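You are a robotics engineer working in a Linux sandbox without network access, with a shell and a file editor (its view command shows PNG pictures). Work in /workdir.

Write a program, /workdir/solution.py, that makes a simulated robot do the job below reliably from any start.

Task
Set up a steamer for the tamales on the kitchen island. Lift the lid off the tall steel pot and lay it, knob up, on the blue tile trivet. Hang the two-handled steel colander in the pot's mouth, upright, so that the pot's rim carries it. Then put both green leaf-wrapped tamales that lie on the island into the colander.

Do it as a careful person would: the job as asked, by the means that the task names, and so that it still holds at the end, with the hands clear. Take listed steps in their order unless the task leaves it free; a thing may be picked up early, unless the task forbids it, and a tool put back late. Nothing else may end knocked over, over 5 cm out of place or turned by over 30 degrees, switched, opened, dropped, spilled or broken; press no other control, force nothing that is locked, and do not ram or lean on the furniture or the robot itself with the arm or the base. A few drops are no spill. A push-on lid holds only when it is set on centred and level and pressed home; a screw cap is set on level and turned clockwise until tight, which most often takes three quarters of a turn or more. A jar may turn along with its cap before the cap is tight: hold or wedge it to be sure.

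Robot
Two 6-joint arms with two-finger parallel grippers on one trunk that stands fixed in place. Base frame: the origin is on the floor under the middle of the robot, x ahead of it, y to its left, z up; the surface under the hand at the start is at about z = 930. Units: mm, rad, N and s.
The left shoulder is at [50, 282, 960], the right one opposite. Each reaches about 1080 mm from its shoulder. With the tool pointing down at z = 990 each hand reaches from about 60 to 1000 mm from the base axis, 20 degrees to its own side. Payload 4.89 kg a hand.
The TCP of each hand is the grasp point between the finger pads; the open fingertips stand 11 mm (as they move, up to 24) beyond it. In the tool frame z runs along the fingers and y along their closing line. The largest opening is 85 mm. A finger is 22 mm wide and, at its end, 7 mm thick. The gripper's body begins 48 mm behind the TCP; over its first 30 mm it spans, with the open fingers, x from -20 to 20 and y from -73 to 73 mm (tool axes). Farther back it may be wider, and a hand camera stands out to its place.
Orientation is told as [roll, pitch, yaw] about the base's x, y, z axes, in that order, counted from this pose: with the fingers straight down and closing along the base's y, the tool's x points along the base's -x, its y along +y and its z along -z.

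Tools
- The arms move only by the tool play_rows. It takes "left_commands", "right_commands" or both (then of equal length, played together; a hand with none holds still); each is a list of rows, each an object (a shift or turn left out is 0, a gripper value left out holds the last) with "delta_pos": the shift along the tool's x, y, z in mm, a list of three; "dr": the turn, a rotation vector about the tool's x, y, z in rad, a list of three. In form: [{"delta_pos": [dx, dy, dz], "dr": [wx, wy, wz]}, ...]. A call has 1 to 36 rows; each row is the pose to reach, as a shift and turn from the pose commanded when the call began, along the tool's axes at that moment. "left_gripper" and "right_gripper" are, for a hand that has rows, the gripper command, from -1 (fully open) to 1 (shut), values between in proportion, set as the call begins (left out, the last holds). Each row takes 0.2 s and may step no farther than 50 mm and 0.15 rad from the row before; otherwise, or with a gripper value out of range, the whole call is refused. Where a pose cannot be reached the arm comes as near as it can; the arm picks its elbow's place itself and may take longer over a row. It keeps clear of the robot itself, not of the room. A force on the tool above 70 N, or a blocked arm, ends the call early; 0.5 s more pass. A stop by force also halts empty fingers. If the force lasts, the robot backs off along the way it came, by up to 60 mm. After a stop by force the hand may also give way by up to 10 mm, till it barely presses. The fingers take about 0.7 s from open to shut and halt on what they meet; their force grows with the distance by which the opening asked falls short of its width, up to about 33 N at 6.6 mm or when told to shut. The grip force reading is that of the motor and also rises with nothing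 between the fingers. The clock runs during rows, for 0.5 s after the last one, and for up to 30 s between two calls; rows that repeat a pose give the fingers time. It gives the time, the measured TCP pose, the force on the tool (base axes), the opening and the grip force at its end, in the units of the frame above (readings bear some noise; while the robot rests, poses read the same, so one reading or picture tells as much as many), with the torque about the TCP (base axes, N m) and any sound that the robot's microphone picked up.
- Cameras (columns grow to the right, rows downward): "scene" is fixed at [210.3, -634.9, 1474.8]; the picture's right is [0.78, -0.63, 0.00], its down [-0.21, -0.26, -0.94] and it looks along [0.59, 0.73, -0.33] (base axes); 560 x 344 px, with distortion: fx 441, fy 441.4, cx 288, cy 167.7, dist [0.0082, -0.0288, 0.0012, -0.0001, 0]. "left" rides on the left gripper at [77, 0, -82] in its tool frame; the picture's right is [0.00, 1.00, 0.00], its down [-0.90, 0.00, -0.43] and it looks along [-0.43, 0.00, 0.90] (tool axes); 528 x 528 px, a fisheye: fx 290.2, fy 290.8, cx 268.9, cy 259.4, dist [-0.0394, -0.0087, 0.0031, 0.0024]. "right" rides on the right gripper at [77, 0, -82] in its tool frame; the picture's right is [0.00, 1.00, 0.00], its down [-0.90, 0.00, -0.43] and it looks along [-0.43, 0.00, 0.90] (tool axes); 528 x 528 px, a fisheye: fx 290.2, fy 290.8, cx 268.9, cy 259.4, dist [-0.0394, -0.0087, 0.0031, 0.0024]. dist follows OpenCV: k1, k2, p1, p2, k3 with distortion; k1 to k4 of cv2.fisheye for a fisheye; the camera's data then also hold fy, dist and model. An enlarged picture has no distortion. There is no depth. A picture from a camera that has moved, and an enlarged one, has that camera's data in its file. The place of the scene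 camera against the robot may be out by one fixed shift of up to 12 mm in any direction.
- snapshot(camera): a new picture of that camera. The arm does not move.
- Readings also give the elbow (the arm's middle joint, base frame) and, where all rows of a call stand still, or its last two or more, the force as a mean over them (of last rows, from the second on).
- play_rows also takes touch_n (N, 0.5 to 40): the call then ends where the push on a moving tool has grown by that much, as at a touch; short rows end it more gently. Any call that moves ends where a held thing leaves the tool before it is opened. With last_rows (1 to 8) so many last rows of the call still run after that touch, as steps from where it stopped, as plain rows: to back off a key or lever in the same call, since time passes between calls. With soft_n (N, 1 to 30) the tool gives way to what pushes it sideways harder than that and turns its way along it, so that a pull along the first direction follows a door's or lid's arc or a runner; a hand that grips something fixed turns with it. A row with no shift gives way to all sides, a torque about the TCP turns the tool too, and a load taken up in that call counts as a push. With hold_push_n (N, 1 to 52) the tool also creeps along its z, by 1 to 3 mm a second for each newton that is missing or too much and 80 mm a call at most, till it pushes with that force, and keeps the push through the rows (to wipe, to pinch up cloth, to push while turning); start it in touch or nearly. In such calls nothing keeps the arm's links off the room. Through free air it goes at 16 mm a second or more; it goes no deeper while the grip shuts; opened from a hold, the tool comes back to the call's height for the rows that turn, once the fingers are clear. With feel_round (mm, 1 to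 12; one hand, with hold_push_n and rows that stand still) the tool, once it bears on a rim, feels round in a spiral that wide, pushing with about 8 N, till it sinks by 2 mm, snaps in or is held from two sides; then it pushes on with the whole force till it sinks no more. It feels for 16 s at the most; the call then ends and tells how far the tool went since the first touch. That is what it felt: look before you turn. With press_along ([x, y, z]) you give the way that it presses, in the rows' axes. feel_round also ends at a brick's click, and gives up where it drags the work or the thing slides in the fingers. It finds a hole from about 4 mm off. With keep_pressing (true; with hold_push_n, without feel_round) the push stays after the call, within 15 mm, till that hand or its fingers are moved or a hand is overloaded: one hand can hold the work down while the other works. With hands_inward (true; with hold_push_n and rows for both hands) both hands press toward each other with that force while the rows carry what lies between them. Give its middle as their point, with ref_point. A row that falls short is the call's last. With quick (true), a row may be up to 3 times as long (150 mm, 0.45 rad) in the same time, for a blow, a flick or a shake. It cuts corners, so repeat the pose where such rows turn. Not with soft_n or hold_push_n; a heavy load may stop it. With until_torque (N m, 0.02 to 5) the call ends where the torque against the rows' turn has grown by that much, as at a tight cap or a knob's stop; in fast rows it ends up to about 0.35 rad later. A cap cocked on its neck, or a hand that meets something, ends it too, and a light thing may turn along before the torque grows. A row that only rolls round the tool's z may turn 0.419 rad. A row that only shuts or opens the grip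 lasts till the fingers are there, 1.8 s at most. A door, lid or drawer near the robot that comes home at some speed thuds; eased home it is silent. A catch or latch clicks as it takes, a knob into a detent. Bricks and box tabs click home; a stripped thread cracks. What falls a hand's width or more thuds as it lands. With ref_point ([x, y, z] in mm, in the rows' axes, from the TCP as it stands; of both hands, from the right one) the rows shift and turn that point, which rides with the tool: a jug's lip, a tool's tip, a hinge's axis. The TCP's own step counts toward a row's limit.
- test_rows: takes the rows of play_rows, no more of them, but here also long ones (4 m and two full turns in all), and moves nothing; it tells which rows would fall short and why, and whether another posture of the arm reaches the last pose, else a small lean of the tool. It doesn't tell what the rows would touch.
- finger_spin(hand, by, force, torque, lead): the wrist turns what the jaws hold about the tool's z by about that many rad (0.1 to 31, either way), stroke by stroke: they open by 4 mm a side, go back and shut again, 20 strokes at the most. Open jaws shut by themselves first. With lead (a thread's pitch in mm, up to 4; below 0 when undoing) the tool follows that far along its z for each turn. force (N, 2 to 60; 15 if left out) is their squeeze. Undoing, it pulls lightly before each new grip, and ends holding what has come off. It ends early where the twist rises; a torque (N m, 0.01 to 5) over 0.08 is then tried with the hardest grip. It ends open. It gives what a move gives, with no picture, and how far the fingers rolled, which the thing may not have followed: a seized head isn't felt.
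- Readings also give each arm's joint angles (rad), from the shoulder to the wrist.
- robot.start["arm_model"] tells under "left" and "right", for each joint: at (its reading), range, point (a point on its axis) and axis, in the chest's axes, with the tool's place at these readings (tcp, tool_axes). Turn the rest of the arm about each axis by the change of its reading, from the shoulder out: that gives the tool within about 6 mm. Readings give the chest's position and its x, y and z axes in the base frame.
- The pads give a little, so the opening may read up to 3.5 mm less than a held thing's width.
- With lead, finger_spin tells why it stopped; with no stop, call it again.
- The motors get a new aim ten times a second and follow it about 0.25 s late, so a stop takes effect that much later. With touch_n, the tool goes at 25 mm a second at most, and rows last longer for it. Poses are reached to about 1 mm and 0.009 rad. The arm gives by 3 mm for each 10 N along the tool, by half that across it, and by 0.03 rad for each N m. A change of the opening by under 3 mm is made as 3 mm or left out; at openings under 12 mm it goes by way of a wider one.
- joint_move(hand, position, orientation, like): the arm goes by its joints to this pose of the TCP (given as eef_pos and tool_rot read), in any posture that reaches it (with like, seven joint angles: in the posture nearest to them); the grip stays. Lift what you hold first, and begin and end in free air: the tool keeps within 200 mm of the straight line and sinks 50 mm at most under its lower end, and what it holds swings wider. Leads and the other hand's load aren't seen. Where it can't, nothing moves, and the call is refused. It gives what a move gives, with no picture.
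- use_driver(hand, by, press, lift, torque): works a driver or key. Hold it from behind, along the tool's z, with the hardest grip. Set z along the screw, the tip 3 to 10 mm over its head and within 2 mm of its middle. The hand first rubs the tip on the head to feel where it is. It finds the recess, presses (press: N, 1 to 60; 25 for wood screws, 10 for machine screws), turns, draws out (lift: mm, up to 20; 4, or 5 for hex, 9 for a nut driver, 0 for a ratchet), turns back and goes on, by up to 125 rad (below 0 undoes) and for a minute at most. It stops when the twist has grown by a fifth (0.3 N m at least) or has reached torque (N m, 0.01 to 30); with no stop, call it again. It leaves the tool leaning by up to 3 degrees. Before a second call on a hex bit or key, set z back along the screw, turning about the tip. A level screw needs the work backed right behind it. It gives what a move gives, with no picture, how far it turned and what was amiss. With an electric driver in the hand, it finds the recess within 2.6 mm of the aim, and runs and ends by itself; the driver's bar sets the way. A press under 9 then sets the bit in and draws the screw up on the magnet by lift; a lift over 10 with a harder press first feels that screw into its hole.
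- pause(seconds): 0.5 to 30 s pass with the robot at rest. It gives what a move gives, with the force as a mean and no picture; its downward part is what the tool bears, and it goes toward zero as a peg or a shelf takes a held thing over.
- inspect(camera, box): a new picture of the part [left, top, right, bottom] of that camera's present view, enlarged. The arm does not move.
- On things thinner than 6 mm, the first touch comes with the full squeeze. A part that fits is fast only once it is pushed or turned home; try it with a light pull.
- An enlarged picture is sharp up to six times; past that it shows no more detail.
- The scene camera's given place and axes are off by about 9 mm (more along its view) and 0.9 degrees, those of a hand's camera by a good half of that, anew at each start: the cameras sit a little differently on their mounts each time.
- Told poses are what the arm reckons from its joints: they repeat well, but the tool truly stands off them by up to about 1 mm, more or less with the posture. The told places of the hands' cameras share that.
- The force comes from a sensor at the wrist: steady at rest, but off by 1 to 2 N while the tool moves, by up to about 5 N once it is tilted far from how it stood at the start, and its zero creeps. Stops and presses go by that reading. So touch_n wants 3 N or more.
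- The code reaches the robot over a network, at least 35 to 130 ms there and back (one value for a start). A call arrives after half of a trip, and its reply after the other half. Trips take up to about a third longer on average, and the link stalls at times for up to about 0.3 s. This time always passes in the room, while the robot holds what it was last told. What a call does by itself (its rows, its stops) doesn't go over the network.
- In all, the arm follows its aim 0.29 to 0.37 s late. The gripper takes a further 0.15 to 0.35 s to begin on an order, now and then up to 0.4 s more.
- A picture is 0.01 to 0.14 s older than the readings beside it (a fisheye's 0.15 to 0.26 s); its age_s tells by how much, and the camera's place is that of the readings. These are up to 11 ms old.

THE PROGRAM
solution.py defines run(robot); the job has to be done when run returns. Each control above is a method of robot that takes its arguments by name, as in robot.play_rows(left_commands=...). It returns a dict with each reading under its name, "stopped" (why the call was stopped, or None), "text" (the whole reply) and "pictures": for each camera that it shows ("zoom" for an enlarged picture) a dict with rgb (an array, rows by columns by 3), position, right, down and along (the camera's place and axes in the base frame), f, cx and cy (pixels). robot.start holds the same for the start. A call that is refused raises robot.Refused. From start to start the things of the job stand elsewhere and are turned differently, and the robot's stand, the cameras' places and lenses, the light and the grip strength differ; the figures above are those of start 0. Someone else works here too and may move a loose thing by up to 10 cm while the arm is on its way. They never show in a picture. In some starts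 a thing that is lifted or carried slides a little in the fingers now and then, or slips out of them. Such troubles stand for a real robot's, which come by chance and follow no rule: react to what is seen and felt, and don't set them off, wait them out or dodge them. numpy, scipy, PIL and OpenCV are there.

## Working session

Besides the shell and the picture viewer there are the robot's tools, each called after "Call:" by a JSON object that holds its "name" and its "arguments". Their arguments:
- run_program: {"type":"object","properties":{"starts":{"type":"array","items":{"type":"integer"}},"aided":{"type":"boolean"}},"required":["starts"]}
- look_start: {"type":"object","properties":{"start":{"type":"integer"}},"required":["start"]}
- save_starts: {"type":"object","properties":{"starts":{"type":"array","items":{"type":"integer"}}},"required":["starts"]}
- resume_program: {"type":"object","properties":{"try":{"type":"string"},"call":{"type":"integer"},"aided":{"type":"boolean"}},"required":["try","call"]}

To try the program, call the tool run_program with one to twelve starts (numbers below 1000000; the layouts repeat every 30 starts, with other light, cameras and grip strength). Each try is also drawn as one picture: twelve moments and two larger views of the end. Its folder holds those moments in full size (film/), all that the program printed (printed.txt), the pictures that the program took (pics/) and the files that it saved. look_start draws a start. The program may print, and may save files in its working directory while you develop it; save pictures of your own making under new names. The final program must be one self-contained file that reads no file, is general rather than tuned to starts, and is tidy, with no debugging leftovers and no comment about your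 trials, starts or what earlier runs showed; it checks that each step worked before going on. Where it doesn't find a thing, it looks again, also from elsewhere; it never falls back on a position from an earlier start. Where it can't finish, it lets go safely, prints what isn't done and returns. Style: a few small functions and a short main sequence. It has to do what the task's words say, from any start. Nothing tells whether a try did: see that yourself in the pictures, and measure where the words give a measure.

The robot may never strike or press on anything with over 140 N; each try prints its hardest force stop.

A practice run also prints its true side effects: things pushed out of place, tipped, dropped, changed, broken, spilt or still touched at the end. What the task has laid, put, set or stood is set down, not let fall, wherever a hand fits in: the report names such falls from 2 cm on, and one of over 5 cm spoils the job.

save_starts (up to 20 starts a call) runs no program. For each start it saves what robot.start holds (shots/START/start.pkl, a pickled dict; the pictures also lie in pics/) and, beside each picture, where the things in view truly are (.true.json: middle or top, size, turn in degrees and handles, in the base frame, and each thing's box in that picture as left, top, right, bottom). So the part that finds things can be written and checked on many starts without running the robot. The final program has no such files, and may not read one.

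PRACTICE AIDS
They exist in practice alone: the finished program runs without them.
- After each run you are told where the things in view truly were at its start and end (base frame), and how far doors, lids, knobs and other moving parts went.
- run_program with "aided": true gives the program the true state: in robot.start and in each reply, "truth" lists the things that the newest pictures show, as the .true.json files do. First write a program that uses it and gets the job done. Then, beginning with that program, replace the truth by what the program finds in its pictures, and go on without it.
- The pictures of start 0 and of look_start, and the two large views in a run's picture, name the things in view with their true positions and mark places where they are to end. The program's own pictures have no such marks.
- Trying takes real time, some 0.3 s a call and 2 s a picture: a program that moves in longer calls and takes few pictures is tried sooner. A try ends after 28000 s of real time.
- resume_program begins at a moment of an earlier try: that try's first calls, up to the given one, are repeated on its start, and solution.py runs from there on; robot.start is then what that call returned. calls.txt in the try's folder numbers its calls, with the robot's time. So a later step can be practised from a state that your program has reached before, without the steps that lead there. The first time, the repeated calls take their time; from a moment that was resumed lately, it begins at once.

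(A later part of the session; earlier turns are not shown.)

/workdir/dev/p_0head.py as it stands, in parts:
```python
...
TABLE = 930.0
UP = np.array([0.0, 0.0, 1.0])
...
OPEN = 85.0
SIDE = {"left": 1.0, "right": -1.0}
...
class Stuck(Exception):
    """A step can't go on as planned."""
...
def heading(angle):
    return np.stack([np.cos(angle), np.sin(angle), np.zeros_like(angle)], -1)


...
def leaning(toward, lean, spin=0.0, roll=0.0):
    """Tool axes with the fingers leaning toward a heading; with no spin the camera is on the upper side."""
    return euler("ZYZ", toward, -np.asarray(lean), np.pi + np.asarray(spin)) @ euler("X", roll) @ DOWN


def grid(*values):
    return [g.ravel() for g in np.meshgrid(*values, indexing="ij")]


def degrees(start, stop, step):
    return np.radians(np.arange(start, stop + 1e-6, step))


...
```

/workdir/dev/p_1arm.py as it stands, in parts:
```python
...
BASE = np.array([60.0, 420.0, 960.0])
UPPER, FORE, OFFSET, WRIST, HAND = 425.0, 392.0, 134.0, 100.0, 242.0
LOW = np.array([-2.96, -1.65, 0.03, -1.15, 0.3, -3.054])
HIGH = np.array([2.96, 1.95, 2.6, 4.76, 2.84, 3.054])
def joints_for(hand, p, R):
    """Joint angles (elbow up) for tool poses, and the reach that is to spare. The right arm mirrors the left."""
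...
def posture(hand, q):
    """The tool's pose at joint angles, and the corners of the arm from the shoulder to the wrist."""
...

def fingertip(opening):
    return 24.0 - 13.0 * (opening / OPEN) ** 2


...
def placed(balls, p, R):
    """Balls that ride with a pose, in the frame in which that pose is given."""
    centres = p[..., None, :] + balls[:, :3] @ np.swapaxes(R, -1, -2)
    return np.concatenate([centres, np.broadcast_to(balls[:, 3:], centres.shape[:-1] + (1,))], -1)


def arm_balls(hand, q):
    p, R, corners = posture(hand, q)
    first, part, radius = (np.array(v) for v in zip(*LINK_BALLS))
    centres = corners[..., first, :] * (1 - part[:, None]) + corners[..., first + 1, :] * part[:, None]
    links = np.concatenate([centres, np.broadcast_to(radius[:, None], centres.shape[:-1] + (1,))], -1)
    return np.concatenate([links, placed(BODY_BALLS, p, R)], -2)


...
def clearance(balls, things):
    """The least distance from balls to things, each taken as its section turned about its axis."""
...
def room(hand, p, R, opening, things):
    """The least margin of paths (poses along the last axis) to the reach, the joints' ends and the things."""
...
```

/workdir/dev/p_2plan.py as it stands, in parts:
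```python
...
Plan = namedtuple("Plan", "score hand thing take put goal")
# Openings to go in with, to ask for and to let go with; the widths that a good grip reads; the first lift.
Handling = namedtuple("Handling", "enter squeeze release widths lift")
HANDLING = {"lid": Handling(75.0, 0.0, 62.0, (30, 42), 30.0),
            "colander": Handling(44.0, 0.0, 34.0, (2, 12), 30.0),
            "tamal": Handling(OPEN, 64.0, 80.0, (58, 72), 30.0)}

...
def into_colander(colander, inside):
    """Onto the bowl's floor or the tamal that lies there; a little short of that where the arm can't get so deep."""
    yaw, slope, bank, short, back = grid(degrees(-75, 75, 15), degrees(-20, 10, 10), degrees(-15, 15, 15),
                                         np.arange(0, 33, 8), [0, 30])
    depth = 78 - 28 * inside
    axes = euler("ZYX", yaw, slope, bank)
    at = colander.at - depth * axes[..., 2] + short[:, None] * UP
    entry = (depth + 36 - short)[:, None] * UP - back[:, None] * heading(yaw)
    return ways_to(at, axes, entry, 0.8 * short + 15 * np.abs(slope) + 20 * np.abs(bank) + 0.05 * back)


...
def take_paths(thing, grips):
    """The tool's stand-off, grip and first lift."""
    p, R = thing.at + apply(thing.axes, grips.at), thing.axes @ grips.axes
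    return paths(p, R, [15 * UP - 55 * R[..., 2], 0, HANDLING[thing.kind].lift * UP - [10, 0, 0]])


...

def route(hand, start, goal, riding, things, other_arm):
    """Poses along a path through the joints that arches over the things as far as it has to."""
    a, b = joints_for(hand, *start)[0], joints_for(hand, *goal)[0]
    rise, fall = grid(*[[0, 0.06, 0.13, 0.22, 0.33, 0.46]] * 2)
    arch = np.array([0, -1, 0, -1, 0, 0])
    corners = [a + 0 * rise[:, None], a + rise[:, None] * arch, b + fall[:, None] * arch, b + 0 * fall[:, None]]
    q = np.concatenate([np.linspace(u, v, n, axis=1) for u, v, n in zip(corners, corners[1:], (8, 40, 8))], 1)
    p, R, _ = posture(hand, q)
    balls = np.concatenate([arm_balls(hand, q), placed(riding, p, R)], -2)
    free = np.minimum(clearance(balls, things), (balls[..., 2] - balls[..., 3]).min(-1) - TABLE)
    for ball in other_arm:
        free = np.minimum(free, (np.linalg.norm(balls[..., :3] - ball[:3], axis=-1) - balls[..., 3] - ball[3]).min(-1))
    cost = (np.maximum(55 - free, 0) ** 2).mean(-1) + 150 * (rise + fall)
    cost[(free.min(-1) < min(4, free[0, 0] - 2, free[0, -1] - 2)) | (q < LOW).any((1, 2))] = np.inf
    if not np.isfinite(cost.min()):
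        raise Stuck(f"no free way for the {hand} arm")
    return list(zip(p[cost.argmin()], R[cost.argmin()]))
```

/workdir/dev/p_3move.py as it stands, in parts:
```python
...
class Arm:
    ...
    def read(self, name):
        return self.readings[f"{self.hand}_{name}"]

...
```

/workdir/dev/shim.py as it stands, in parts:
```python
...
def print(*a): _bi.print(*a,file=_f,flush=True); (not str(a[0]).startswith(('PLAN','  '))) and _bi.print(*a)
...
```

```bash
cd /workdir && cat dev/p_5job.py dev/aided.py dev/shim.py dev/events.py dev/offline.py dev/plantest.py
```

```text
# ---------------------------------------------------------------- the steps

def lookout(hand):
    return np.array([500.0, 400.0 * SIDE[hand], 1380.0]), leaning(-0.6 * SIDE[hand], 0.78)


class Job:
    """The arms and what is known of the things on the island."""

    def __init__(self, robot):
        self.robot = robot
        self.arms = {hand: Arm(robot, hand) for hand in SIDE}
        self.things = {}
        self.inside = 0

    def others(self, name=None):
        return [thing for key, thing in self.things.items() if key != name]

    def travel(self, arm, goal, opening=None, name=None):
        """Bring a hand, and the thing `name` in it, through free air to a pose."""
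        riding = finger_balls(max(arm.read("width"), opening or 0))
        if name:
            riding = np.vstack([riding, placed(LOAD[arm.load.kind], arm.load.at, arm.load.axes)])
        other = next(a for a in self.arms.values() if a is not arm)
        arm.go(route(arm.hand, arm.pose(), goal, riding, self.others(name), other.balls()), 28 if name else 45, opening)

    def park(self, arm):
        if np.linalg.norm(arm.pose()[0] - lookout(arm.hand)[0]) > 10:
            self.travel(arm, lookout(arm.hand), OPEN)


def in_hand(arm, thing):
    """A thing's pose in the tool's frame."""
    p, R = arm.pose()
    return Thing(thing.kind, (thing.at - p) @ R, R.T @ thing.axes)


def as_held(arm):
    """The held thing's pose in the base frame."""
    p, R = arm.pose()
    return Thing(arm.load.kind, p + R @ arm.load.at, R @ arm.load.axes)


def take(job, name, plan):
    """Go to a thing, look at it from close by, grip it and lift it."""
    arm, kind = job.arms[plan.hand], plan.thing.kind
    job.travel(arm, plan.take[0], HANDLING[kind].enter)
    seen = look_closely(job, arm, plan.thing)
    turn = turn_between(plan.thing.axes, seen.axes)[2] if kind == "tamal" else 0.0
    if gap(seen.at, plan.thing.at) > 20 or abs(turn) > 0.2:
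        raise Stuck(f"the {kind} is not where it was")
    job.things[name] = seen
    spin = euler("Z", turn)
    off, grip, lifted = ((seen.at + spin @ (p - plan.thing.at), spin @ R) for p, R in plan.take)
    arm.go([off, (grip[0] + 0.35 * (off[0] - grip[0]), grip[1])], 15)
    arm.go([grip], 5, touch_n=6)
    arm.grip(HANDLING[kind].squeeze)
    if not arm.holds(kind):
        raise Stuck(f"the grip on the {kind} reads {arm.read('width')} mm")
    arm.load = in_hand(arm, Thing(kind, seen.at, spin @ plan.thing.axes))
    arm.go([lifted], 8)


def put(job, name, plan, find_ways):
    """Carry the held thing to its place, check on both from there, and set it down."""
    arm, kind = job.arms[plan.hand], plan.thing.kind
    for _ in range(4):
        job.travel(arm, plan.put[0], name=name)
        look_at_load(job, arm)
        if not arm.holds(kind):
            raise Stuck(f"the {kind} has slipped out")
        grip = Grips(-(arm.load.at @ arm.load.axes)[None], arm.load.axes.T[None], np.zeros(1))
        plan = plan_move(arm.hand, as_held(arm), find_ways(), job.others(name), grip)
        if plan.put is None:
            raise Stuck(f"no way to set the {kind} down")
        if np.linalg.norm(plan.put[0][0] - arm.pose()[0]) > 35 or np.linalg.norm(turn_between(arm.pose()[1], plan.put[0][1])) > 0.35:
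            continue
        *way, (p, R), out = plan.put
        arm.go(way[:1], 15)
        arm.follow(way[1:] + [(p - 3 * UP, R)], 5, touch_n=5)
        if arm.pose()[0][2] < p[2] + 15:
            job.things[name] = as_held(arm)
            arm.grip(HANDLING[kind].release)
            arm.load = None
            arm.go([out], 12)
            return
        arm.go(way[:1], 10)
    raise Stuck(f"the {kind} does not go down")


def move(job, name, plan, find_ways):
    arm = job.arms[plan.hand]
    try:
        take(job, name, plan)
        put(job, name, plan, find_ways)
    except Stuck as trouble:
        print(trouble)
        let_go(job, arm)
    job.park(arm)


def let_go(job, arm):
    if arm.load and arm.holds(arm.load.kind):
        p, R = arm.pose()
        arm.follow([(p - (as_held(arm).at[2] - TABLE - STANDS[arm.load.kind]) * UP, R)], 5, touch_n=5)
    arm.grip(HANDLING[arm.load.kind].release if arm.load else OPEN)
    arm.load = None
    p, R = arm.pose()
    arm.follow([(p - 60 * R[..., 2], R)], 12)


def free_spot(job, name):
    """A bare place on the island that both arms reach well."""
    x, y = grid(np.arange(540, 720, 20.0), np.arange(-160, 240, 20.0))
    spots = np.c_[x, y, np.full(len(x), TABLE + STANDS[job.things[name].kind])]
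    free = clearance(np.c_[spots[:, :2], np.full(len(x), TABLE + 20), np.zeros(len(x))][:, None], job.others(name))
    return spots[np.argmax(np.minimum(free, 170) - 0.1 * np.hypot(x - 600, y))]


def bring(job, name, find_ways):
    """Move a thing to its goal, or to a spot on the island from which an arm gets it there better."""
    thing, others = job.things[name], job.others(name)
    plan = best_plan(thing, find_ways(), others)
    if plan.score < 0:
        spot = free_spot(job, name)
        toward = {hand: np.arctan2(*(spot - BASE * [1, SIDE[hand], 1])[1::-1]) - 0.2 * SIDE[hand] for hand in SIDE}
        onward = max((plan_move(hand, Thing(thing.kind, spot, euler("Z", toward[hand])), find_ways(), others)
                      for hand in SIDE), key=lambda p: p.score)
        if onward.score > plan.score + 8:
            ways = onto(spot, toward[onward.hand] + degrees(0, 350, 10))
            ways = ways._replace(cost=30 * np.abs(np.sin(degrees(0, 350, 10))))
            relay = best_plan(thing, ways, others)
            if relay.put is not None:
                plan, find_ways = relay, lambda: ways
    print('PLAN', name, plan.hand, plan.score, plan.goal and plan.goal.at)
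    if plan.put is None:
        raise Stuck(f"no arm can bring the {thing.kind} there")
    move(job, name, plan, find_ways)


def lid_is_laid(things):
    return np.linalg.norm(things["lid"].at - things["trivet"].at - STANDS["lid"] * UP) < 20 and tilt(things["lid"]) < 0.15


def colander_hangs(things):
    return np.linalg.norm(things["colander"].at - things["pot"].at - COLANDER_OVER_POT * UP) < 20 and tilt(things["colander"]) < 0.14


def run(robot):
    job = Job(robot)
    things = job.things
    first_look(job)
    for _ in range(16):
        survey(job)
        loose = sorted((name for name in things if things[name].kind == "tamal"), key=lambda n: things[n].at[0])
        if not lid_is_laid(things):
            bring(job, "lid", lambda: onto_trivet(things["trivet"]))
        elif not colander_hangs(things):
            bring(job, "colander", lambda: into_pot(things["pot"]))
        elif loose:
            bring(job, loose[0], lambda: into_colander(things["colander"], 2 - len(loose)))
        else:
            print("done")
            return
# ---- aided perception
def truth_things(job):
    L=job.robot.snapshot(camera='scene')['truth'] if False else job.robot.last_truth
    W={};n=0
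    for t in L:
        c=np.array(t['centre'],float); ax=euler('Z',np.radians(t.get('yaw',0)))
        k={'stock pot':('pot',86),'stock pot lid':('lid',21),'colander':('colander',62.5),'tile trivet':('trivet',4),'leaf-wrapped tamal':('tamal',0),'block of cheese':('block',0)}.get(t['name'])
        if not k: continue
        name=k[0]
        if name=='tamal':
            if c[2]>1030: continue
            name+=str(n); n+=1
        W[name]=Thing(k[0],c+k[1]*UP,ax)
    return W
def first_look(job):
    job.things.update(truth_things(job))
    for h,arm in job.arms.items():
        for pose in [(np.array([520.,260*SIDE[h],1270]),leaning(0,0,SIDE[h]*np.pi/2))]:
            job.travel(arm,pose); job.robot.tag='cal'; job.robot.snapshot(camera=h)
        job.park(arm)
def survey(job):
    job.robot.tag='survey'
    for h in SIDE: job.robot.snapshot(camera=h)
    for k in [k for k in job.things if k.startswith('tamal')]: del job.things[k]
    job.things.update(truth_things(job))
def look_closely(job,arm,thing):
    job.robot.tag='close '+thing.kind
    job.robot.snapshot(camera=arm.hand)
    t=min((t for t in truth_things(job).values() if t.kind==thing.kind),key=lambda t:gap(t.at,thing.at))
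    if t.axes[:,0]@thing.axes[:,0]<0 and t.kind=='tamal': t=t._replace(axes=t.axes*[-1,-1,1])
    return t
def look_at_load(job,arm):
    job.robot.tag='load '+arm.load.kind
    job.robot.snapshot(camera='left' if arm.hand=='right' else 'right')
    job.robot.snapshot(camera=arm.hand)
    W=truth_things(job)
    for k in ('pot','trivet','colander'):
        if k in W and k!=arm.load.kind: job.things[k]=W[k]


# ---- development shim
import pickle as _pk, time as _tm, builtins as _bi
_f=open('trace.txt','w')
def print(*a): _bi.print(*a,file=_f,flush=True); (not str(a[0]).startswith(('PLAN','  '))) and _bi.print(*a)
class _Spy:
    def __init__(s,robot):
        s.r=robot; s.start=robot.start; s.Refused=robot.Refused; s.last_truth=robot.start.get('truth',[]); s.tag='start'; s.log=[]; s.calls=[]; s.n=0; s.note(robot.start,'start',{})
    def note(s,r,name,kw):
        T=r.get('truth')
        if T is not None: s.last_truth=T
        if 'clock' in r: s.now={k:v for k,v in r.items() if k not in('pictures','truth','text','arm_model')}
        s.calls.append(dict(n=s.n,name=name,hand='left' if 'left_commands' in kw else 'right' if 'right_commands' in kw else None,kw={k:v for k,v in kw.items() if 'commands' not in k},truth=T,now=s.now,stopped=r.get('stopped'),fresh='clock' in r))
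        if r.get('stopped'): print(f'    [{s.n}] stop',r['stopped'][:90])
        for cam,p in r['pictures'].items():
            q={k:v for k,v in p.items() if k!='rgb'}; q['png']=cv2.imencode('.png',p['rgb'])[1]
            s.log.append(dict(n=s.n,tag=s.tag,cam=cam,pic=q,truth=T,now=s.now))
    def __getattr__(s,name):
        def call(**kw):
            s.n+=1
            r=getattr(s.r,name)(**kw); s.note(r,name,kw); return r
        return call
_run=run
def run(robot):
    global SPY
    SPY=spy=_Spy(robot); t0=_tm.process_time()
    try: _run(spy)
    finally:
        _pk.dump(spy.log,open('log.pkl','wb')); _pk.dump(spy.calls,open('calls.pkl','wb')); print('  cpu',round(_tm.process_time()-t0))
import pickle,sys,numpy as np
from scipy.spatial.transform import Rotation as Ro
from scipy.optimize import linear_sum_assignment as lsa
for d in sys.argv[1:]:
    print('==',d)
    C=pickle.load(open(d+'/calls.pkl','rb')); last={}
    for c in C:
        extra={k:v for k,v in c['now'].items() if not k.startswith(('left','right','chest','clock','stopped'))}
        if c['fresh'] and (extra or (c['stopped'] and 'as much as was asked' not in c['stopped'])): print(' ',c['n'],c['now']['clock'],(c['stopped'] or '')[:70],extra)
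        if not c['truth']: continue
        for name in set(t['name'] for t in c['truth']):
            T=[t for t in c['truth'] if t['name']==name]; old=last.setdefault(name,[])
            P=[np.array(t['centre']) for t in T]
            pairs=list(zip(*lsa([[np.linalg.norm(p-o['c'])**.5 for o in old] for p in P]))) if old else []
            for i,t in enumerate(T):
                rel={h:(P[i]-c['now'][h+'_eef_pos'])@(Ro.from_euler('xyz',c['now'][h+'_tool_rot']).as_matrix()@np.diag([-1,1,-1])) for h in ('left','right')}
                h=min(rel,key=lambda h:np.linalg.norm(rel[h])); held=c['now'][h+'_finger_force']>1.5 and np.linalg.norm(rel[h])<140
                new=dict(c=P[i],rel=rel[h],held=held,tilt=t.get('tilt',0))
                j=dict(pairs).get(i)
                if j is None: old.append(new); continue
                o=old[j]; dc=np.linalg.norm(o['c']-P[i])
                if not c['fresh'] and dc<4: continue
                if held and o['held']:
                    dr=np.linalg.norm(o['rel']-rel[h])
                    if dr>5 and dc>4 and abs(dr-dc)>1: print(f"  {c['n']} {c['now']['clock']} in hand {name[-8:]} {np.round(rel[h]-o['rel'])} tilt {o['tilt']}->{new['tilt']} z {P[i][2]}")
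                elif dc>6: print(f"  {c['n']} {c['now']['clock']} MOVED {name[-8:]} {o['c'].astype(int)}->{P[i].astype(int)} tilt {new['tilt']} near {np.linalg.norm(rel[h]):.0f} washeld {o['held']}")
                old[j]=new
import json,os,pickle,time
def layout(s):
    th={}
    for c in ['scene','left','right']:
        for t in json.load(open(f'shots/{s}/pics/000_{c}.true.json'))['things']: th[(t['name'],tuple(t['centre']))]=t
    return from_truth(list(th.values()))
def from_truth(L):
    W={};n=0
    for t in L:
        c=np.array(t['centre'],float); ax=euler('Z',np.radians(t.get('yaw',0)))
        k={'stock pot':('pot',86),'stock pot lid':('lid',21),'colander':('colander',62.5),'tile trivet':('trivet',4),'leaf-wrapped tamal':('tamal',0),'block of cheese':('block',0)}[t['name']]
        name=k[0]
        if name=='tamal': name+=str(n); n+=1
        W[name]=Thing(k[0],c+k[1]*UP,ax)
    return W
exec(''.join(open('dev/'+f).read() for f in ['p_0head.py','p_1arm.py','p_2plan.py','offline.py']))
import sys
def desc(pl):
    if pl.take is None or not np.isfinite(pl.score): return 'NONE'
    R=pl.take[1][1]; R2=pl.put[3][1]
    return f"{pl.hand[0]} {pl.score:5.1f} ln{np.degrees(np.arccos(-R[2,2])):3.0f}/{np.degrees(np.arccos(-R2[2,2])):3.0f} z{pl.goal.at[2]:.0f}"
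for s in map(int,sys.argv[1:]):
    W=layout(s); t0=time.time(); out=[]
    oth=lambda n:[t for k,t in W.items() if k!=n]
    pl=best_plan(W['lid'],onto_trivet(W['trivet']),oth('lid')); out.append(desc(pl)); W['lid']=Thing('lid',W['trivet'].at+48*UP,np.eye(3))
    pl=best_plan(W['colander'],into_pot(W['pot']),oth('colander')); out.append(desc(pl)); W['colander']=Thing('colander',W['pot'].at+48*UP,np.eye(3))
    for i,n in enumerate(sorted(['tamal0','tamal1'],key=lambda n:W[n].at[0])):
        pl=best_plan(W[n],into_colander(W['colander'],i),oth(n)); out.append(desc(pl))
        a=np.arctan2(30-420,600-60); sp=Thing('tamal',np.array([600,30,944.]),euler('Z',a))
        out.append('['+desc(best_plan(sp,into_colander(W['colander'],i),oth(n)))+']')
        out.append('<'+desc(best_plan(W[n],onto(sp.at,a+np.array([0,np.pi])),oth(n)))+'>')
        del W[n]
    print(s,' | '.join(out),f'{time.time()-t0:.1f}s',flush=True)
```

```bash
cd /workdir && python3 dev/events.py runs/007_start19 runs/008_start* 2>&1 | cut -c1-170 | head -150; cat dev/lib.py | head -60
```

```text
== runs/007_start19
Traceback (most recent call last):
  File "/workdir/dev/events.py", line 6, in <module>
    C=pickle.load(open(d+'/calls.pkl','rb')); last={}
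                  ~~~~^^^^^^^^^^^^^^^^^^^^^
FileNotFoundError: [Errno 2] No such file or directory: 'runs/007_start19/calls.pkl'
import numpy as np
import cv2
from scipy.spatial.transform import Rotation as Rot

SIDE = {"left": 1.0, "right": -1.0}
DOWN = np.diag([-1.0, 1.0, -1.0])
UP = np.array([0.0, 0.0, 1.0])
UPPER, FORE, OFFSET, WRIST, HAND = 425.0, 392.0, 134.0, 100.0, 242.0
LOW = np.array([-2.967, -1.658, 0.035, -1.152, 0.25, -3.054])
HIGH = np.array([2.967, 1.955, 2.862, 4.765, 2.9, 3.054])


def unit(v):
    return v / np.maximum(np.linalg.norm(v, axis=-1, keepdims=True), 1e-9)


def dot(a, b):
    return (a * b).sum(-1)


def heading(a):
    a = np.asarray(a, float)
    return np.stack([np.cos(a), np.sin(a), np.zeros_like(a)], -1)


def solve_arm(hand, p, R):
    """Joint angles, spare reach and the joints' places for tool poses (elbow up)."""
    m = np.array([1.0, SIDE[hand], 1.0])
    base = np.array([60.0, 420.0, 960.0])
    x, z = R[..., 0] * m, R[..., 2] * m
    w = p * m - HAND * z - base
    a = np.arctan2(w[..., 1], w[..., 0]) + np.arcsin(np.clip(OFFSET / np.hypot(w[..., 0], w[..., 1]), -1, 1))
    u, n = heading(a), heading(a + np.pi / 2)
    ax = unit(np.cross(z, n))
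    e = w - WRIST * ax
    s, h = dot(e, u), e[..., 2]
    d = np.hypot(s, h)
    bend = np.arccos(np.clip((d * d - UPPER ** 2 - FORE ** 2) / (2 * UPPER * FORE), -1, 1))
    lift = np.arctan2(s, h) - np.arctan2(FORE * np.sin(bend), UPPER + FORE * np.cos(bend))
    pitch = lift + bend + np.arctan2(ax[..., 2], dot(ax, u))
    q = np.stack([-a, lift, bend, pitch, np.arccos(np.clip(-dot(z, n), -1, 1)),
                  np.arctan2(-dot(x, np.cross(ax, z)), -dot(x, ax))], -1)
    elbow = UPPER * (np.sin(lift)[..., None] * u + np.cos(lift)[..., None] * UP)
    chain = np.stack([-138 * n, elbow - 138 * n, elbow - 7 * n, e + (OFFSET - 7) * n, e, w], -2)
    return q, UPPER + FORE - d, (chain + base) * m


def pose_of(r, hand):
    return np.array(r[hand + "_eef_pos"], float), Rot.from_euler("xyz", r[hand + "_tool_rot"]).as_matrix() @ DOWN

def turned(a):
    return Rot.from_rotvec(np.asarray(a, float)[..., None] * UP).as_matrix()

def tool(lean_to, lean, spin):
    """Fingers leaning by `lean` toward heading `lean_to`; at spin 0 the camera is on the upper side."""
    a = np.stack(np.broadcast_arrays(lean_to, -np.asarray(lean), spin), -1)
    return Rot.from_euler("ZYZ", a.reshape(-1, 3)).as_matrix().reshape(a.shape[:-1] + (3, 3)) @ np.diag([1.0, -1.0, -1.0])

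def line(a, b, mm=40.0, rad=0.12):
    v = Rot.from_matrix(b[1] @ a[1].T).as_rotvec()
```

```bash
cd /workdir && for s in 0 5 7 8; do echo == $s; cut -c1-140 runs/008_start$s/trace.txt | head -40; done
```

```text
== 0
PLAN lid left 8.954419745935574 [959. 465. 986.]
    [21] stop stopped in row 10 (left hand): the force on the tool changed by as much as was asked; the 
    [27] stop stopped in row 10 (left hand): the force on the tool changed by as much as was asked; the 
PLAN colander left 6.344062436662748 [ 935.  117. 1150.]
PLAN tamal0 left 4.073868300352347 [ 959.10345435  102.66121441 1076.20397558]
    [67] stop stopped in row 23 (left hand): the force on the tool changed by as much as was asked; the 
    [73] stop stopped in row 23 (left hand): the force on the tool changed by as much as was asked; the 
    [79] stop stopped in row 21 (left hand): the force on the tool changed by as much as was asked; the 
    [85] stop stopped in row 22 (left hand): the force on the tool changed by as much as was asked; the 
the tamal does not go down
    [87] stop stopped in row 18 (left hand): the force on the tool changed by as much as was asked; the 
PLAN tamal0 right 10.81116149697301 [600.   0. 944.]
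    [105] stop stopped in row 11 (right hand): the force on the tool changed by as much as was asked; the
PLAN tamal0 left 8.62006902246324 [ 936.   116.  1099.5]
    [123] stop stopped in row 19 (left hand): the force on the tool changed by as much as was asked; the 
done
  cpu 12
== 5
PLAN lid left 8.974010595044083 [837. 351. 986.]
    [21] stop stopped in row 11 (left hand): the force on the tool changed by as much as was asked; the 
PLAN colander right 6.978921407564334 [ 778.    0. 1150.]
    [40] stop stopped in row 23 (right hand): the force on the tool changed by as much as was asked; the
PLAN tamal0 left 11.35262754716239 [7.7800e+02 1.0000e+00 1.0715e+03]
    [58] stop stopped in row 23 (left hand): the force on the tool changed by as much as was asked; the 
PLAN tamal0 right 10.706094600527456 [7.7800e+02 1.0000e+00 1.0995e+03]
    [73] stop stopped in row 5 (right hand): the held thing left the tool; the commanded pose is now the
the right arm did not get there: stopped in row 5 (right hand): the held thing left the tool; the commanded pose is now the measured one
PLAN tamal0 right 10.662631959430122 [7.7800e+02 1.0000e+00 1.0995e+03]
    [89] stop stopped in row 9 (right hand): the held thing left the tool; the commanded pose is now the
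the right arm did not get there: stopped in row 9 (right hand): the held thing left the tool; the commanded pose is now the measured one
PLAN tamal0 left 11.350131036800988 [7.7800e+02 1.0000e+00 1.0995e+03]
    [109] stop stopped in row 18 (left hand): the force on the tool changed by as much as was asked; the 
done
  cpu 32
== 7
PLAN lid left 9.045190059285044 [918. 402. 986.]
    [21] stop stopped in row 11 (left hand): the force on the tool changed by as much as was asked; the 
PLAN colander left 6.926972135176052 [ 799.  100. 1150.]
    [40] stop stopped in row 23 (left hand): the force on the tool changed by as much as was asked; the 
PLAN tamal0 left 11.122220962171353 [ 799.   100.  1071.5]
the tamal is not where it was
PLAN tamal0 left 11.130533705935681 [ 799.   100.  1071.5]
    [66] stop stopped in row 24 (left hand): the force on the tool changed by as much as was asked; the 
PLAN tamal0 right 4.479622849406456 [560. -40. 944.]
no free way for the right arm
PLAN tamal0 right 1.0263657670064195 [560. -40. 944.]
no free way for the right arm
    [94] stop stopped in row 4 (right hand): the force on the tool changed by as much as was asked; the 
PLAN tamal0 right -0.915119865693686 [560. -40. 944.]
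no free way for the right arm
PLAN tamal0 right -7.829811555079159 [560. -40. 944.]
no free way for the right arm
PLAN tamal0 right -14.616502676646993 [560. -40. 944.]
no free way for the right arm
PLAN tamal0 left -inf None
  cpu 47
== 8
PLAN lid right 2.8836936360069965 [699. 318. 986.]
    [20] stop stopped in row 11 (right hand): the force on the tool changed by as much as was asked; the
PLAN colander right 6.489369690928354 [ 885.   -6. 1150.]
PLAN tamal0 right 3.968546358358471 [ 903.86389149   13.86389149 1076.20397558]
    [49] stop stopped in row 5 (right hand): the force on the tool changed by as much as was asked; the 
the right arm did not get there: stopped in row 5 (right hand): the force on the tool changed by as much as was asked; the commanded pose no
PLAN tamal0 right 3.921647483815688 [ 903.86389149   13.86389149 1076.20397558]
    [67] stop stopped in row 24 (right hand): the force on the tool changed by as much as was asked; the
PLAN tamal0 right -15.250800533648349 [600.   0. 944.]
    [87] stop stopped in row 11 (right hand): the force on the tool changed by as much as was asked; the
PLAN tamal0 right 8.688248484677032 [ 885.    -5.  1099.5]
    [105] stop stopped in row 19 (right hand): the force on the tool changed by as much as was asked; the
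done
  cpu 14
```

```bash
cd /workdir && python3 dev/events.py runs/008_start* 2>&1 | cut -c1-170 | head -120
```

```text
== runs/008_start0
  17 47.8 in hand  pot lid [-8.  3.  8.] tilt 0->4 z 1006.0
  88 177.0 MOVED ed tamal [ 933  118 1093]->[ 939  113 1079] tilt 5 near 41 washeld True
== runs/008_start1
  75 161.3 MOVED ed tamal [ 929   54 1083]->[ 919   59 1077] tilt 14 near 14 washeld True
== runs/008_start2
  57 125.9 MOVED ed tamal [ 899  -24 1083]->[ 889  -18 1077] tilt 15 near 15 washeld True
  75 159.2 MOVED ed tamal [ 878  -12 1109]->[ 872  -12 1100] tilt 15 near 19 washeld True
== runs/008_start3
  16 41.5 in hand  pot lid [-4. -0.  5.] tilt 0->1 z 1144.0
== runs/008_start4
  59 132.7 MOVED ed tamal [ 932   70 1082]->[ 926   78 1077] tilt 15 near 14 washeld True
  90 192.7 in hand ed tamal [-3.  0.  6.] tilt 0->0 z 1176.0
  95 200.1 MOVED ed tamal [ 914   87 1103]->[ 909   91 1100] tilt 15 near 21 washeld True
== runs/008_start5
  54 123.8 in hand ed tamal [-2.  1.  5.] tilt 1->0 z 1180.0
  73 164.1 stopped in row 5 (right hand): the held thing left the tool; the comma {}
  73 164.1 MOVED ed tamal [ 700 -251  974]->[ 678 -258  944] tilt 0 near 157 washeld True
  89 204.3 stopped in row 9 (right hand): the held thing left the tool; the comma {'heard': 'thud'}
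  89 204.3 MOVED ed tamal [ 667 -257  974]->[ 578 -278  944] tilt 0 near 209 washeld True
== runs/008_start6
  57 122.8 MOVED ed tamal [ 985  -27 1083]->[ 974  -34 1076] tilt 14 near 14 washeld True
== runs/008_start7
  36 89.2 in hand colander [-2. -3.  7.] tilt 1->1 z 1194.0
  47 119.5 MOVED ed tamal [ 437 -180  944]->[ 479 -158  944] tilt 0 near 81 washeld False
  48 119.5 MOVED ed tamal [ 479 -158  944]->[ 488 -153  944] tilt 0 near 85 washeld False
  49 121.3 MOVED ed tamal [ 488 -153  944]->[ 521 -137  944] tilt 0 near 108 washeld False
  93 219.6 in hand ed tamal [-16.  -0.  11.] tilt 0->0 z 950.0
== runs/008_start8
  48 101.9 MOVED ed tamal [ 748 -312  944]->[ 831 -357  944] tilt 0 near 97 washeld False
  68 137.2 MOVED ed tamal [ 901   11 1084]->[ 893    4 1077] tilt 15 near 15 washeld True
  106 217.1 MOVED ed tamal [ 883   -6 1102]->[ 878  -11 1100] tilt 15 near 13 washeld True
== runs/008_start9
  62 152.6 MOVED ed tamal [ 950   59 1081]->[ 945   64 1079] tilt 12 near 70 washeld False
```

```bash
cd /workdir && cat > dev/grips.py <<'E'
import pickle,sys,numpy as np
for d in sys.argv[1:]:
    C=pickle.load(open(d+'/calls.pkl','rb')); out=[]
    for i,c in enumerate(C):
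        for h in ('left','right'):
            g=c['kw'].get(h+'_gripper')
            if g is not None and abs((1-g)*42.5-64)<3:
                seq=[(x['now'][h+'_width'],x['now'][h+'_finger_force']) for x in C[i:i+7] if x['fresh']]
                out.append(h[0]+str(c['n'])+' '+' '.join(f'{w:.0f}/{f:.1f}' for w,f in seq))
    print(d[-7:],' | '.join(out))
E
python3 dev/grips.py runs/008_start*; python3 - <<'E'
import pickle,numpy as np
C=pickle.load(open('/workdir/runs/008_start5/calls.pkl','rb'))
for c in C[64:92]:
    n=c['now']; T=[ (t['centre'],t.get('yaw'),t.get('tilt')) for t in (c['truth'] or []) if 'tamal' in t['name'] and t['centre'][1]<-100]
    print(c['n'],c['name'][:4],c['hand'],n['clock'],n['right_eef_pos'],np.round(n['right_tool_rot'],2),n['right_width'],n['right_finger_force'],T)
E
```

```text
_start0 l28 62/0.2 62/0.1 62/0.0 85/0.2 85/0.0 | l60 66/8.3 66/8.8 66/7.5 66/8.5 66/7.6 | r98 66/8.3 66/8.1 66/7.8 66/7.5 66/7.7 | l116 66/7.7 66/8.2 66/7.4 66/8.2 66/7.4
_start1 l21 62/0.1 62/0.0 62/0.1 85/0.0 44/0.0 | r49 66/8.4 66/8.6 66/8.0 66/7.5 66/8.0 | l67 66/7.5 66/7.9 66/7.9 66/7.8 66/7.6 | r86 69/19.2 69/19.7 69/18.5 68/19.7 68/20.0 | l105 66/7.6 66/8.2 66/8.3 66/6.9 66/8.1
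_start2 l21 62/0.1 62/0.0 62/0.0 85/0.1 85/0.1 | l49 66/7.3 66/7.3 66/6.7 66/6.5 66/6.6 | r67 69/16.1 69/15.4 68/11.6 68/12.6 68/11.8
_start3 l22 61/0.0 61/0.0 61/0.0 85/0.0 85/0.0 | l51 66/8.5 66/8.5 66/8.5 66/8.0 66/7.9 | r69 67/8.4 66/8.0 66/8.8 66/7.9 66/8.3
_start4 l22 62/0.0 62/0.1 62/0.1 85/0.1 85/0.2 | l51 66/5.8 66/5.6 66/5.0 66/4.9 66/4.9 | r69 66/5.2 66/5.8 66/4.7 66/4.8 66/5.1 | l87 66/5.8 66/5.7 66/5.6 66/5.1 66/5.6
_start5 l22 62/0.1 62/0.0 62/0.1 85/0.1 85/0.1 | l51 66/6.2 66/6.7 66/6.0 66/5.7 66/5.3 | r70 66/6.9 66/6.2 66/6.1 64/0.1 80/0.0 80/0.1 80/0.0 | r86 66/6.0 66/6.6 66/6.2 64/0.0 80/0.0 80/0.1 80/0.1 | l102 66/6.4 66/6.5 66/5.3 66/5.7 66/5.9
_start6 l21 62/0.0 62/0.0 62/0.1 85/0.1 85/0.1 | r49 66/6.3 66/6.9 66/6.1 66/5.5 66/5.2 | r67 66/6.0 66/6.1 66/5.6 66/5.7 66/5.8
_start7 l22 62/0.0 62/0.1 63/0.0 85/0.0 85/0.0 | l59 66/7.7 66/7.9 66/6.5 66/7.0 66/7.3 | r77 68/11.4 67/12.1 67/10.7 67/9.9 81/0.0 81/0.1 81/0.0 | r91 68/15.0 68/13.7 66/7.6 66/8.3 80/0.1 80/0.0 81/0.1 | r105 68/14.1 68/13.8 68/13.5 68/13.2 80/0.0 80/0.0 80/0.1 | r119 69/15.6 69/15.3 68/14.3 68/13.4 68/13.1 81/0.0 81/0.2 | r134 70/16.8 70/16.7 70/16.5 70/16.1 80/0.0 80/0.0 80/0.1
_start8 r21 63/0.1 63/0.0 62/0.0 85/0.1 44/0.1 | r60 66/5.7 66/6.0 66/4.9 66/5.1 66/5.6 | r79 68/13.7 68/13.7 67/10.3 66/6.2 66/6.9 | r98 66/5.0 66/4.8 66/4.3 66/4.6 66/4.6
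_start9 l22 62/0.0 62/0.0 62/0.0 85/0.1 85/0.0 | l52 66/6.4 66/5.4 66/4.9 66/5.3 66/4.3 | r72 66/6.1 66/6.1 66/5.6 66/4.7 66/5.0 | l91 66/5.3 66/5.6 66/5.1 66/4.8 66/5.0
64 snap None 138.0 [498.9, -399.4, 1380.6] [ 0.01  0.78 -2.54] 85.0 0.0 [([710.0, -251.0, 944.0], -17.0, 0)]
65 play right 152.5 [678.1, -295.1, 1077.3] [-0.28  0.12  1.95] 85.0 0.1 [([710.0, -251.0, 944.0], -17.0, 0)]
66 play right 154.6 [689.8, -244.8, 1019.7] [-0.    0.35  2.85] 85.0 0.0 [([710.0, -251.0, 944.0], -17.0, 0)]
67 snap None 154.6 [689.8, -244.8, 1019.7] [-0.    0.35  2.85] 85.0 0.0 [([710.0, -251.0, 944.0], -17.0, 0)]
68 play right 156.1 [700.2, -247.7, 975.1] [-0.    0.35  2.85] 85.0 0.2 [([710.0, -251.0, 944.0], -17.0, 0)]
69 play right 157.8 [707.5, -250.4, 952.1] [-0.    0.35  2.84] 85.0 0.1 [([710.0, -251.0, 944.0], -17.0, 0)]
70 play right 159.9 [707.5, -250.3, 952.5] [-0.    0.35  2.84] 65.9 6.9 [([710.0, -251.0, 944.0], -17.0, 0)]
71 play right 160.8 [707.5, -250.3, 952.5] [-0.    0.35  2.84] 65.9 6.2 [([710.0, -251.0, 944.0], -17.0, 0)]
72 play right 162.3 [697.1, -249.8, 982.7] [0.   0.35 2.85] 65.9 6.1 [([700.0, -251.0, 974.0], -17.0, 0)]
73 play right 164.1 [628.6, -256.8, 1092.7] [0.   0.35 2.85] 64.0 0.1 [([678.0, -258.0, 944.0], -33.0, 0)]
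74 play right 165.9 [628.6, -256.9, 1092.9] [0.   0.35 2.85] 80.0 0.0 [([678.0, -258.0, 944.0], -33.0, 0)]
75 play right 166.8 [628.6, -256.9, 1092.9] [0.   0.35 2.85] 80.0 0.1 [([678.0, -258.0, 944.0], -33.0, 0)]
76 play right 168.8 [609.2, -250.9, 1149.2] [0.   0.35 2.85] 80.0 0.0 [([678.0, -258.0, 944.0], -33.0, 0)]
77 play right 176.8 [519.8, -390.7, 1337.0] [ 0.52  0.4  -1.54] 85.0 0.0 [([678.0, -258.0, 944.0], -33.0, 0)]
78 play right 179.1 [500.3, -400.1, 1380.6] [-0.    0.78 -2.54] 85.0 0.0 [([678.0, -258.0, 944.0], -33.0, 0)]
79 snap None 179.1 [500.3, -400.1, 1380.6] [-0.    0.78 -2.54] 85.0 0.0 [([678.0, -258.0, 944.0], -33.0, 0)]
80 snap None 179.1 [500.3, -400.1, 1380.6] [-0.    0.78 -2.54] 85.0 0.0 [([678.0, -258.0, 944.0], -33.0, 0)]
81 play right 192.5 [656.6, -280.7, 1059.7] [-0.22  0.19  1.93] 85.0 0.0 [([678.0, -258.0, 944.0], -33.0, 0)]
82 play right 194.2 [659.2, -245.5, 1020.2] [-0.01  0.34  2.56] 85.0 0.2 [([678.0, -258.0, 944.0], -33.0, 0)]
83 snap None 194.2 [659.2, -245.5, 1020.2] [-0.01  0.34  2.56] 85.0 0.2 [([678.0, -258.0, 944.0], -33.0, 0)]
84 play right 195.8 [669.7, -252.7, 975.3] [0.   0.34 2.57] 85.0 0.1 [([678.0, -258.0, 944.0], -33.0, 0)]
85 play right 197.5 [675.7, -257.5, 951.8] [0.   0.35 2.57] 85.0 0.1 [([678.0, -258.0, 944.0], -33.0, 0)]
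86 play right 199.4 [675.7, -257.4, 952.3] [0.   0.35 2.56] 65.9 6.0 [([678.0, -259.0, 944.0], -33.0, 0)]
87 play right 200.3 [675.7, -257.4, 952.3] [0.   0.35 2.56] 65.9 6.6 [([678.0, -259.0, 944.0], -33.0, 0)]
88 play right 201.8 [665.6, -255.8, 981.9] [0.   0.35 2.57] 65.9 6.2 [([667.0, -257.0, 974.0], -33.0, 0)]
89 play right 204.3 [602.4, -242.5, 1148.8] [0.   0.35 2.64] 64.0 0.0 [([578.0, -278.0, 944.0], -29.0, 0)]
90 play right 206.2 [602.3, -242.5, 1148.9] [0.   0.35 2.64] 80.0 0.0 [([578.0, -278.0, 944.0], -29.0, 0)]
91 play right 207.1 [602.3, -242.5, 1148.9] [0.   0.35 2.64] 80.0 0.1 [([578.0, -278.0, 944.0], -29.0, 0)]
```

```bash
cd /workdir && cat > dev/t7.py <<'E'
exec(''.join(open('dev/'+f).read() for f in ['p_0head.py','p_1arm.py','p_2plan.py','offline.py']))
C=pickle.load(open('runs/008_start7/calls.pkl','rb'))
for c in C[68:84]:
    n=c['now']; T=[ (t['centre'],t.get('yaw')) for t in (c['truth'] or []) if 'tamal' in t['name'] and t['centre'][2]<1030]
    print(c['n'],c['name'][:4],c['hand'],n['right_eef_pos'],np.round(n['right_tool_rot'],2),n['right_width'],T)
print([(t['name'],t['centre'],t.get('yaw')) for t in C[70]['truth']])
print(C[70]['truth'][0])
E
python3 dev/t7.py
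```

```text
68 play left [499.9, -400.0, 1380.2] [-0.    0.78 -2.54] 85.1 [([995.0, 18.0, 944.0], 45.0)]
69 play left [499.9, -400.0, 1380.2] [-0.    0.78 -2.54] 85.1 [([995.0, 18.0, 944.0], 45.0)]
70 play left [500.0, -399.8, 1380.2] [-0.    0.78 -2.54] 85.1 [([995.0, 18.0, 944.0], 45.0)]
71 snap None [500.0, -399.8, 1380.2] [-0.    0.78 -2.54] 85.1 [([995.0, 18.0, 944.0], 45.0)]
72 snap None [500.0, -399.8, 1380.2] [-0.    0.78 -2.54] 85.1 [([995.0, 18.0, 944.0], 45.0)]
73 play right [958.5, -22.1, 995.8] [ 0.01  0.98 -2.28] 85.1 [([995.0, 18.0, 944.0], 45.0)]
74 snap None [958.5, -22.1, 995.8] [ 0.01  0.98 -2.28] 85.1 [([995.0, 18.0, 944.0], 45.0)]
75 play right [979.3, -0.5, 967.2] [-0.01  0.97 -2.29] 85.1 [([995.0, 18.0, 944.0], 45.0)]
76 play right [989.0, 11.8, 951.8] [ 0.    0.98 -2.29] 85.1 [([995.0, 18.0, 944.0], 45.0)]
77 play right [989.2, 11.9, 953.1] [-0.01  0.98 -2.3 ] 67.7 [([996.0, 19.0, 944.0], 46.0)]
78 play right [989.1, 11.9, 953.1] [-0.01  0.98 -2.3 ] 67.3 [([996.0, 19.0, 944.0], 47.0)]
79 play right [979.9, 12.2, 979.9] [ 0.01  0.98 -2.28] 67.3 [([987.0, 19.0, 971.0], 47.0)]
80 play right [979.8, 11.9, 953.4] [ 0.01  0.98 -2.28] 67.3 [([987.0, 19.0, 944.0], 47.0)]
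81 play right [979.7, 11.8, 953.3] [ 0.01  0.98 -2.28] 80.9 [([987.0, 19.0, 944.0], 47.0)]
82 play right [979.7, 11.8, 953.3] [ 0.01  0.98 -2.28] 80.9 [([987.0, 19.0, 944.0], 47.0)]
83 play right [946.5, -25.8, 986.8] [ 0.01  0.98 -2.28] 80.9 [([987.0, 19.0, 944.0], 47.0)]
[('stock pot lid', [919.0, 401.0, 965.0], 130.0), ('tile trivet', [918.0, 402.0, 934.0], -162.0), ('colander', [798.0, 100.0, 1087.0], 60.0), ('stock pot', [799.0, 100.0, 1016.0], 90.0), ('leaf-wrapped tamal', [798.0, 100.0, 1080.0], 120.0), ('leaf-wrapped tamal', [995.0, 18.0, 944.0], 45.0), ('block of cheese', [499.0, 420.0, 950.0], None)]
{'name': 'stock pot lid', 'centre': [919.0, 401.0, 965.0], 'size': [221.0, 221.0, 54.0], 'yaw': 130.0, 'tilt': 0, 'foot_top_z': [938.0, 992.0], 'handles': [[919.0, 401.0, 987.0]]}
```

```bash
cd /workdir && python3 - <<'E'
import re
p=open('dev/p_2plan.py').read()
old=p[p.index('def route('):]
new='''def plan_turning(hand, tamal, things):
    """A path for shut fingers that push a tamal's far end round until it points away from the arm, or None."""
    away = reach_heading(hand, tamal.at)
    askew = (np.arctan2(tamal.axes[1, 0], tamal.axes[0, 0]) - away + np.pi / 2) % np.pi - np.pi / 2
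    side = np.sign(askew)
    sweep = away + np.linspace(askew + 0.2 * side, 0.3 * side, 8)
    tips = tamal.at - 30 * heading(away + askew) + 75 * heading(sweep) + 46 * side * heading(sweep + np.pi / 2)
    tips = np.vstack([tips[0] + 45 * UP, tips, tips[-1] + 45 * UP - 20 * heading(away)])
    toward, lean = grid(away + degrees(-30, 30, 10), degrees(30, 66, 6))
    R = np.repeat(leaning(toward, lean)[:, None], len(tips), 1)
    p = tips - fingertip(0) * R[..., 2]
    margin = np.minimum(room(hand, p, R, 0.0, things), 12)
    best = np.argmax(margin - lean - np.abs(toward - away))
    return list(zip(p[best], R[best])) if margin[best] > 0 and abs(askew) > 0.4 else None


def route(hand, start, goal, riding, things, other_arm):
    """Poses along a path through the joints that arches over the things, and swerves where that isn't enough."""
    a, b = joints_for(hand, *start)[0], joints_for(hand, *goal)[0]
    arch = np.stack(grid(*[[0, 0.06, 0.13, 0.22, 0.33, 0.46]] * 2))[..., None] * [0, -1, 0, -1, 0, 0]
    chance = np.random.default_rng(0)
    best, least = None, np.inf
    for swerve in np.r_[0, np.repeat([0.08, 0.16, 0.3], 4)]:
        out, back = arch + swerve * chance.normal(size=arch.shape)
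        corners = np.broadcast_arrays(a, a + out, b + back, b)
        q = np.concatenate([np.linspace(u, v, n, axis=1) for u, v, n in zip(corners, corners[1:], (12, 40, 12))], 1)
        p, R, _ = posture(hand, q)
        balls = np.concatenate([arm_balls(hand, q), placed(riding, p, R)], -2)
        free = np.minimum(clearance(balls, things), (balls[..., 2] - balls[..., 3]).min(-1) - TABLE)
        for ball in other_arm:
            free = np.minimum(free, (np.linalg.norm(balls[..., :3] - ball[:3], axis=-1) - balls[..., 3] - ball[3]).min(-1))
        cost = (np.maximum(55 - free, 0) ** 2).mean(-1) + 100 * (np.linalg.norm(out, axis=-1) + np.linalg.norm(back, axis=-1))
        ends = min(free[0, 0], free[0, -1])
        cost += 200 * np.maximum(min(ends, 15) - free.min(-1), 0)
        cost[(free.min(-1) < min(4, ends - 2)) | ((q < LOW) | (q > HIGH)).any((1, 2))] = np.inf
        if cost.min() < least:
            best, least = list(zip(p[cost.argmin()], R[cost.argmin()])), cost.min()
        if least < 1200:
            break
    if best is None:
        raise Stuck(f"no free way for the {hand} arm")
    return best


'''
p=p.replace(old,new)
p=p.replace('''Handling = namedtuple("Handling", "enter squeeze release widths lift")
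HANDLING = {"lid": Handling(75.0, 0.0, 62.0, (30, 42), 30.0),
            "colander": Handling(44.0, 0.0, 34.0, (2, 12), 30.0),
            "tamal": Handling(OPEN, 64.0, 80.0, (58, 72), 30.0)}''','''Handling = namedtuple("Handling", "enter squeeze release widths short")
HANDLING = {"lid": Handling(75.0, [0.0], 62.0, (30, 42), 12.0),
            "colander": Handling(44.0, [0.0], 34.0, (2, 12), 14.0),
            "tamal": Handling(OPEN, [67.0, 63.8], 80.0, (58, 74), 25.0)}''')
p=p.replace('''# Openings to go in with, to ask for and to let go with; the widths that a good grip reads; the first lift.''','''# Openings to go in with, to ask for in turn and to let go with; the widths that a good grip reads;
# how far above its place a touch still counts as setting the thing down.''')
p=p.replace('HANDLING[thing.kind].lift * UP - [10, 0, 0]','30 * UP - [10, 0, 0]').replace('depth = 78 - 28 * inside','depth = 72 - 26 * inside').replace('(depth + 36 - short)','(depth + 38 - short)')
open('dev/p_2plan.py','w').write(p)
p=open('dev/p_1arm.py').read()
p=p.replace('''def fingertip(opening):''','''def reach_heading(hand, at):
    """The heading in which an arm reaches a place most easily."""
    x, y, _ = at - BASE * [1, SIDE[hand], 1]
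    return np.arctan2(y, x) + SIDE[hand] * np.arcsin(OFFSET / np.hypot(x, y))


def fingertip(opening):''')
open('dev/p_1arm.py','w').write(p)
E
grep -n "0.2 \* SIDE" dev/p_5job.py
```

```text
126:        toward = {hand: np.arctan2(*(spot - BASE * [1, SIDE[hand], 1])[1::-1]) - 0.2 * SIDE[hand] for hand in SIDE}
```

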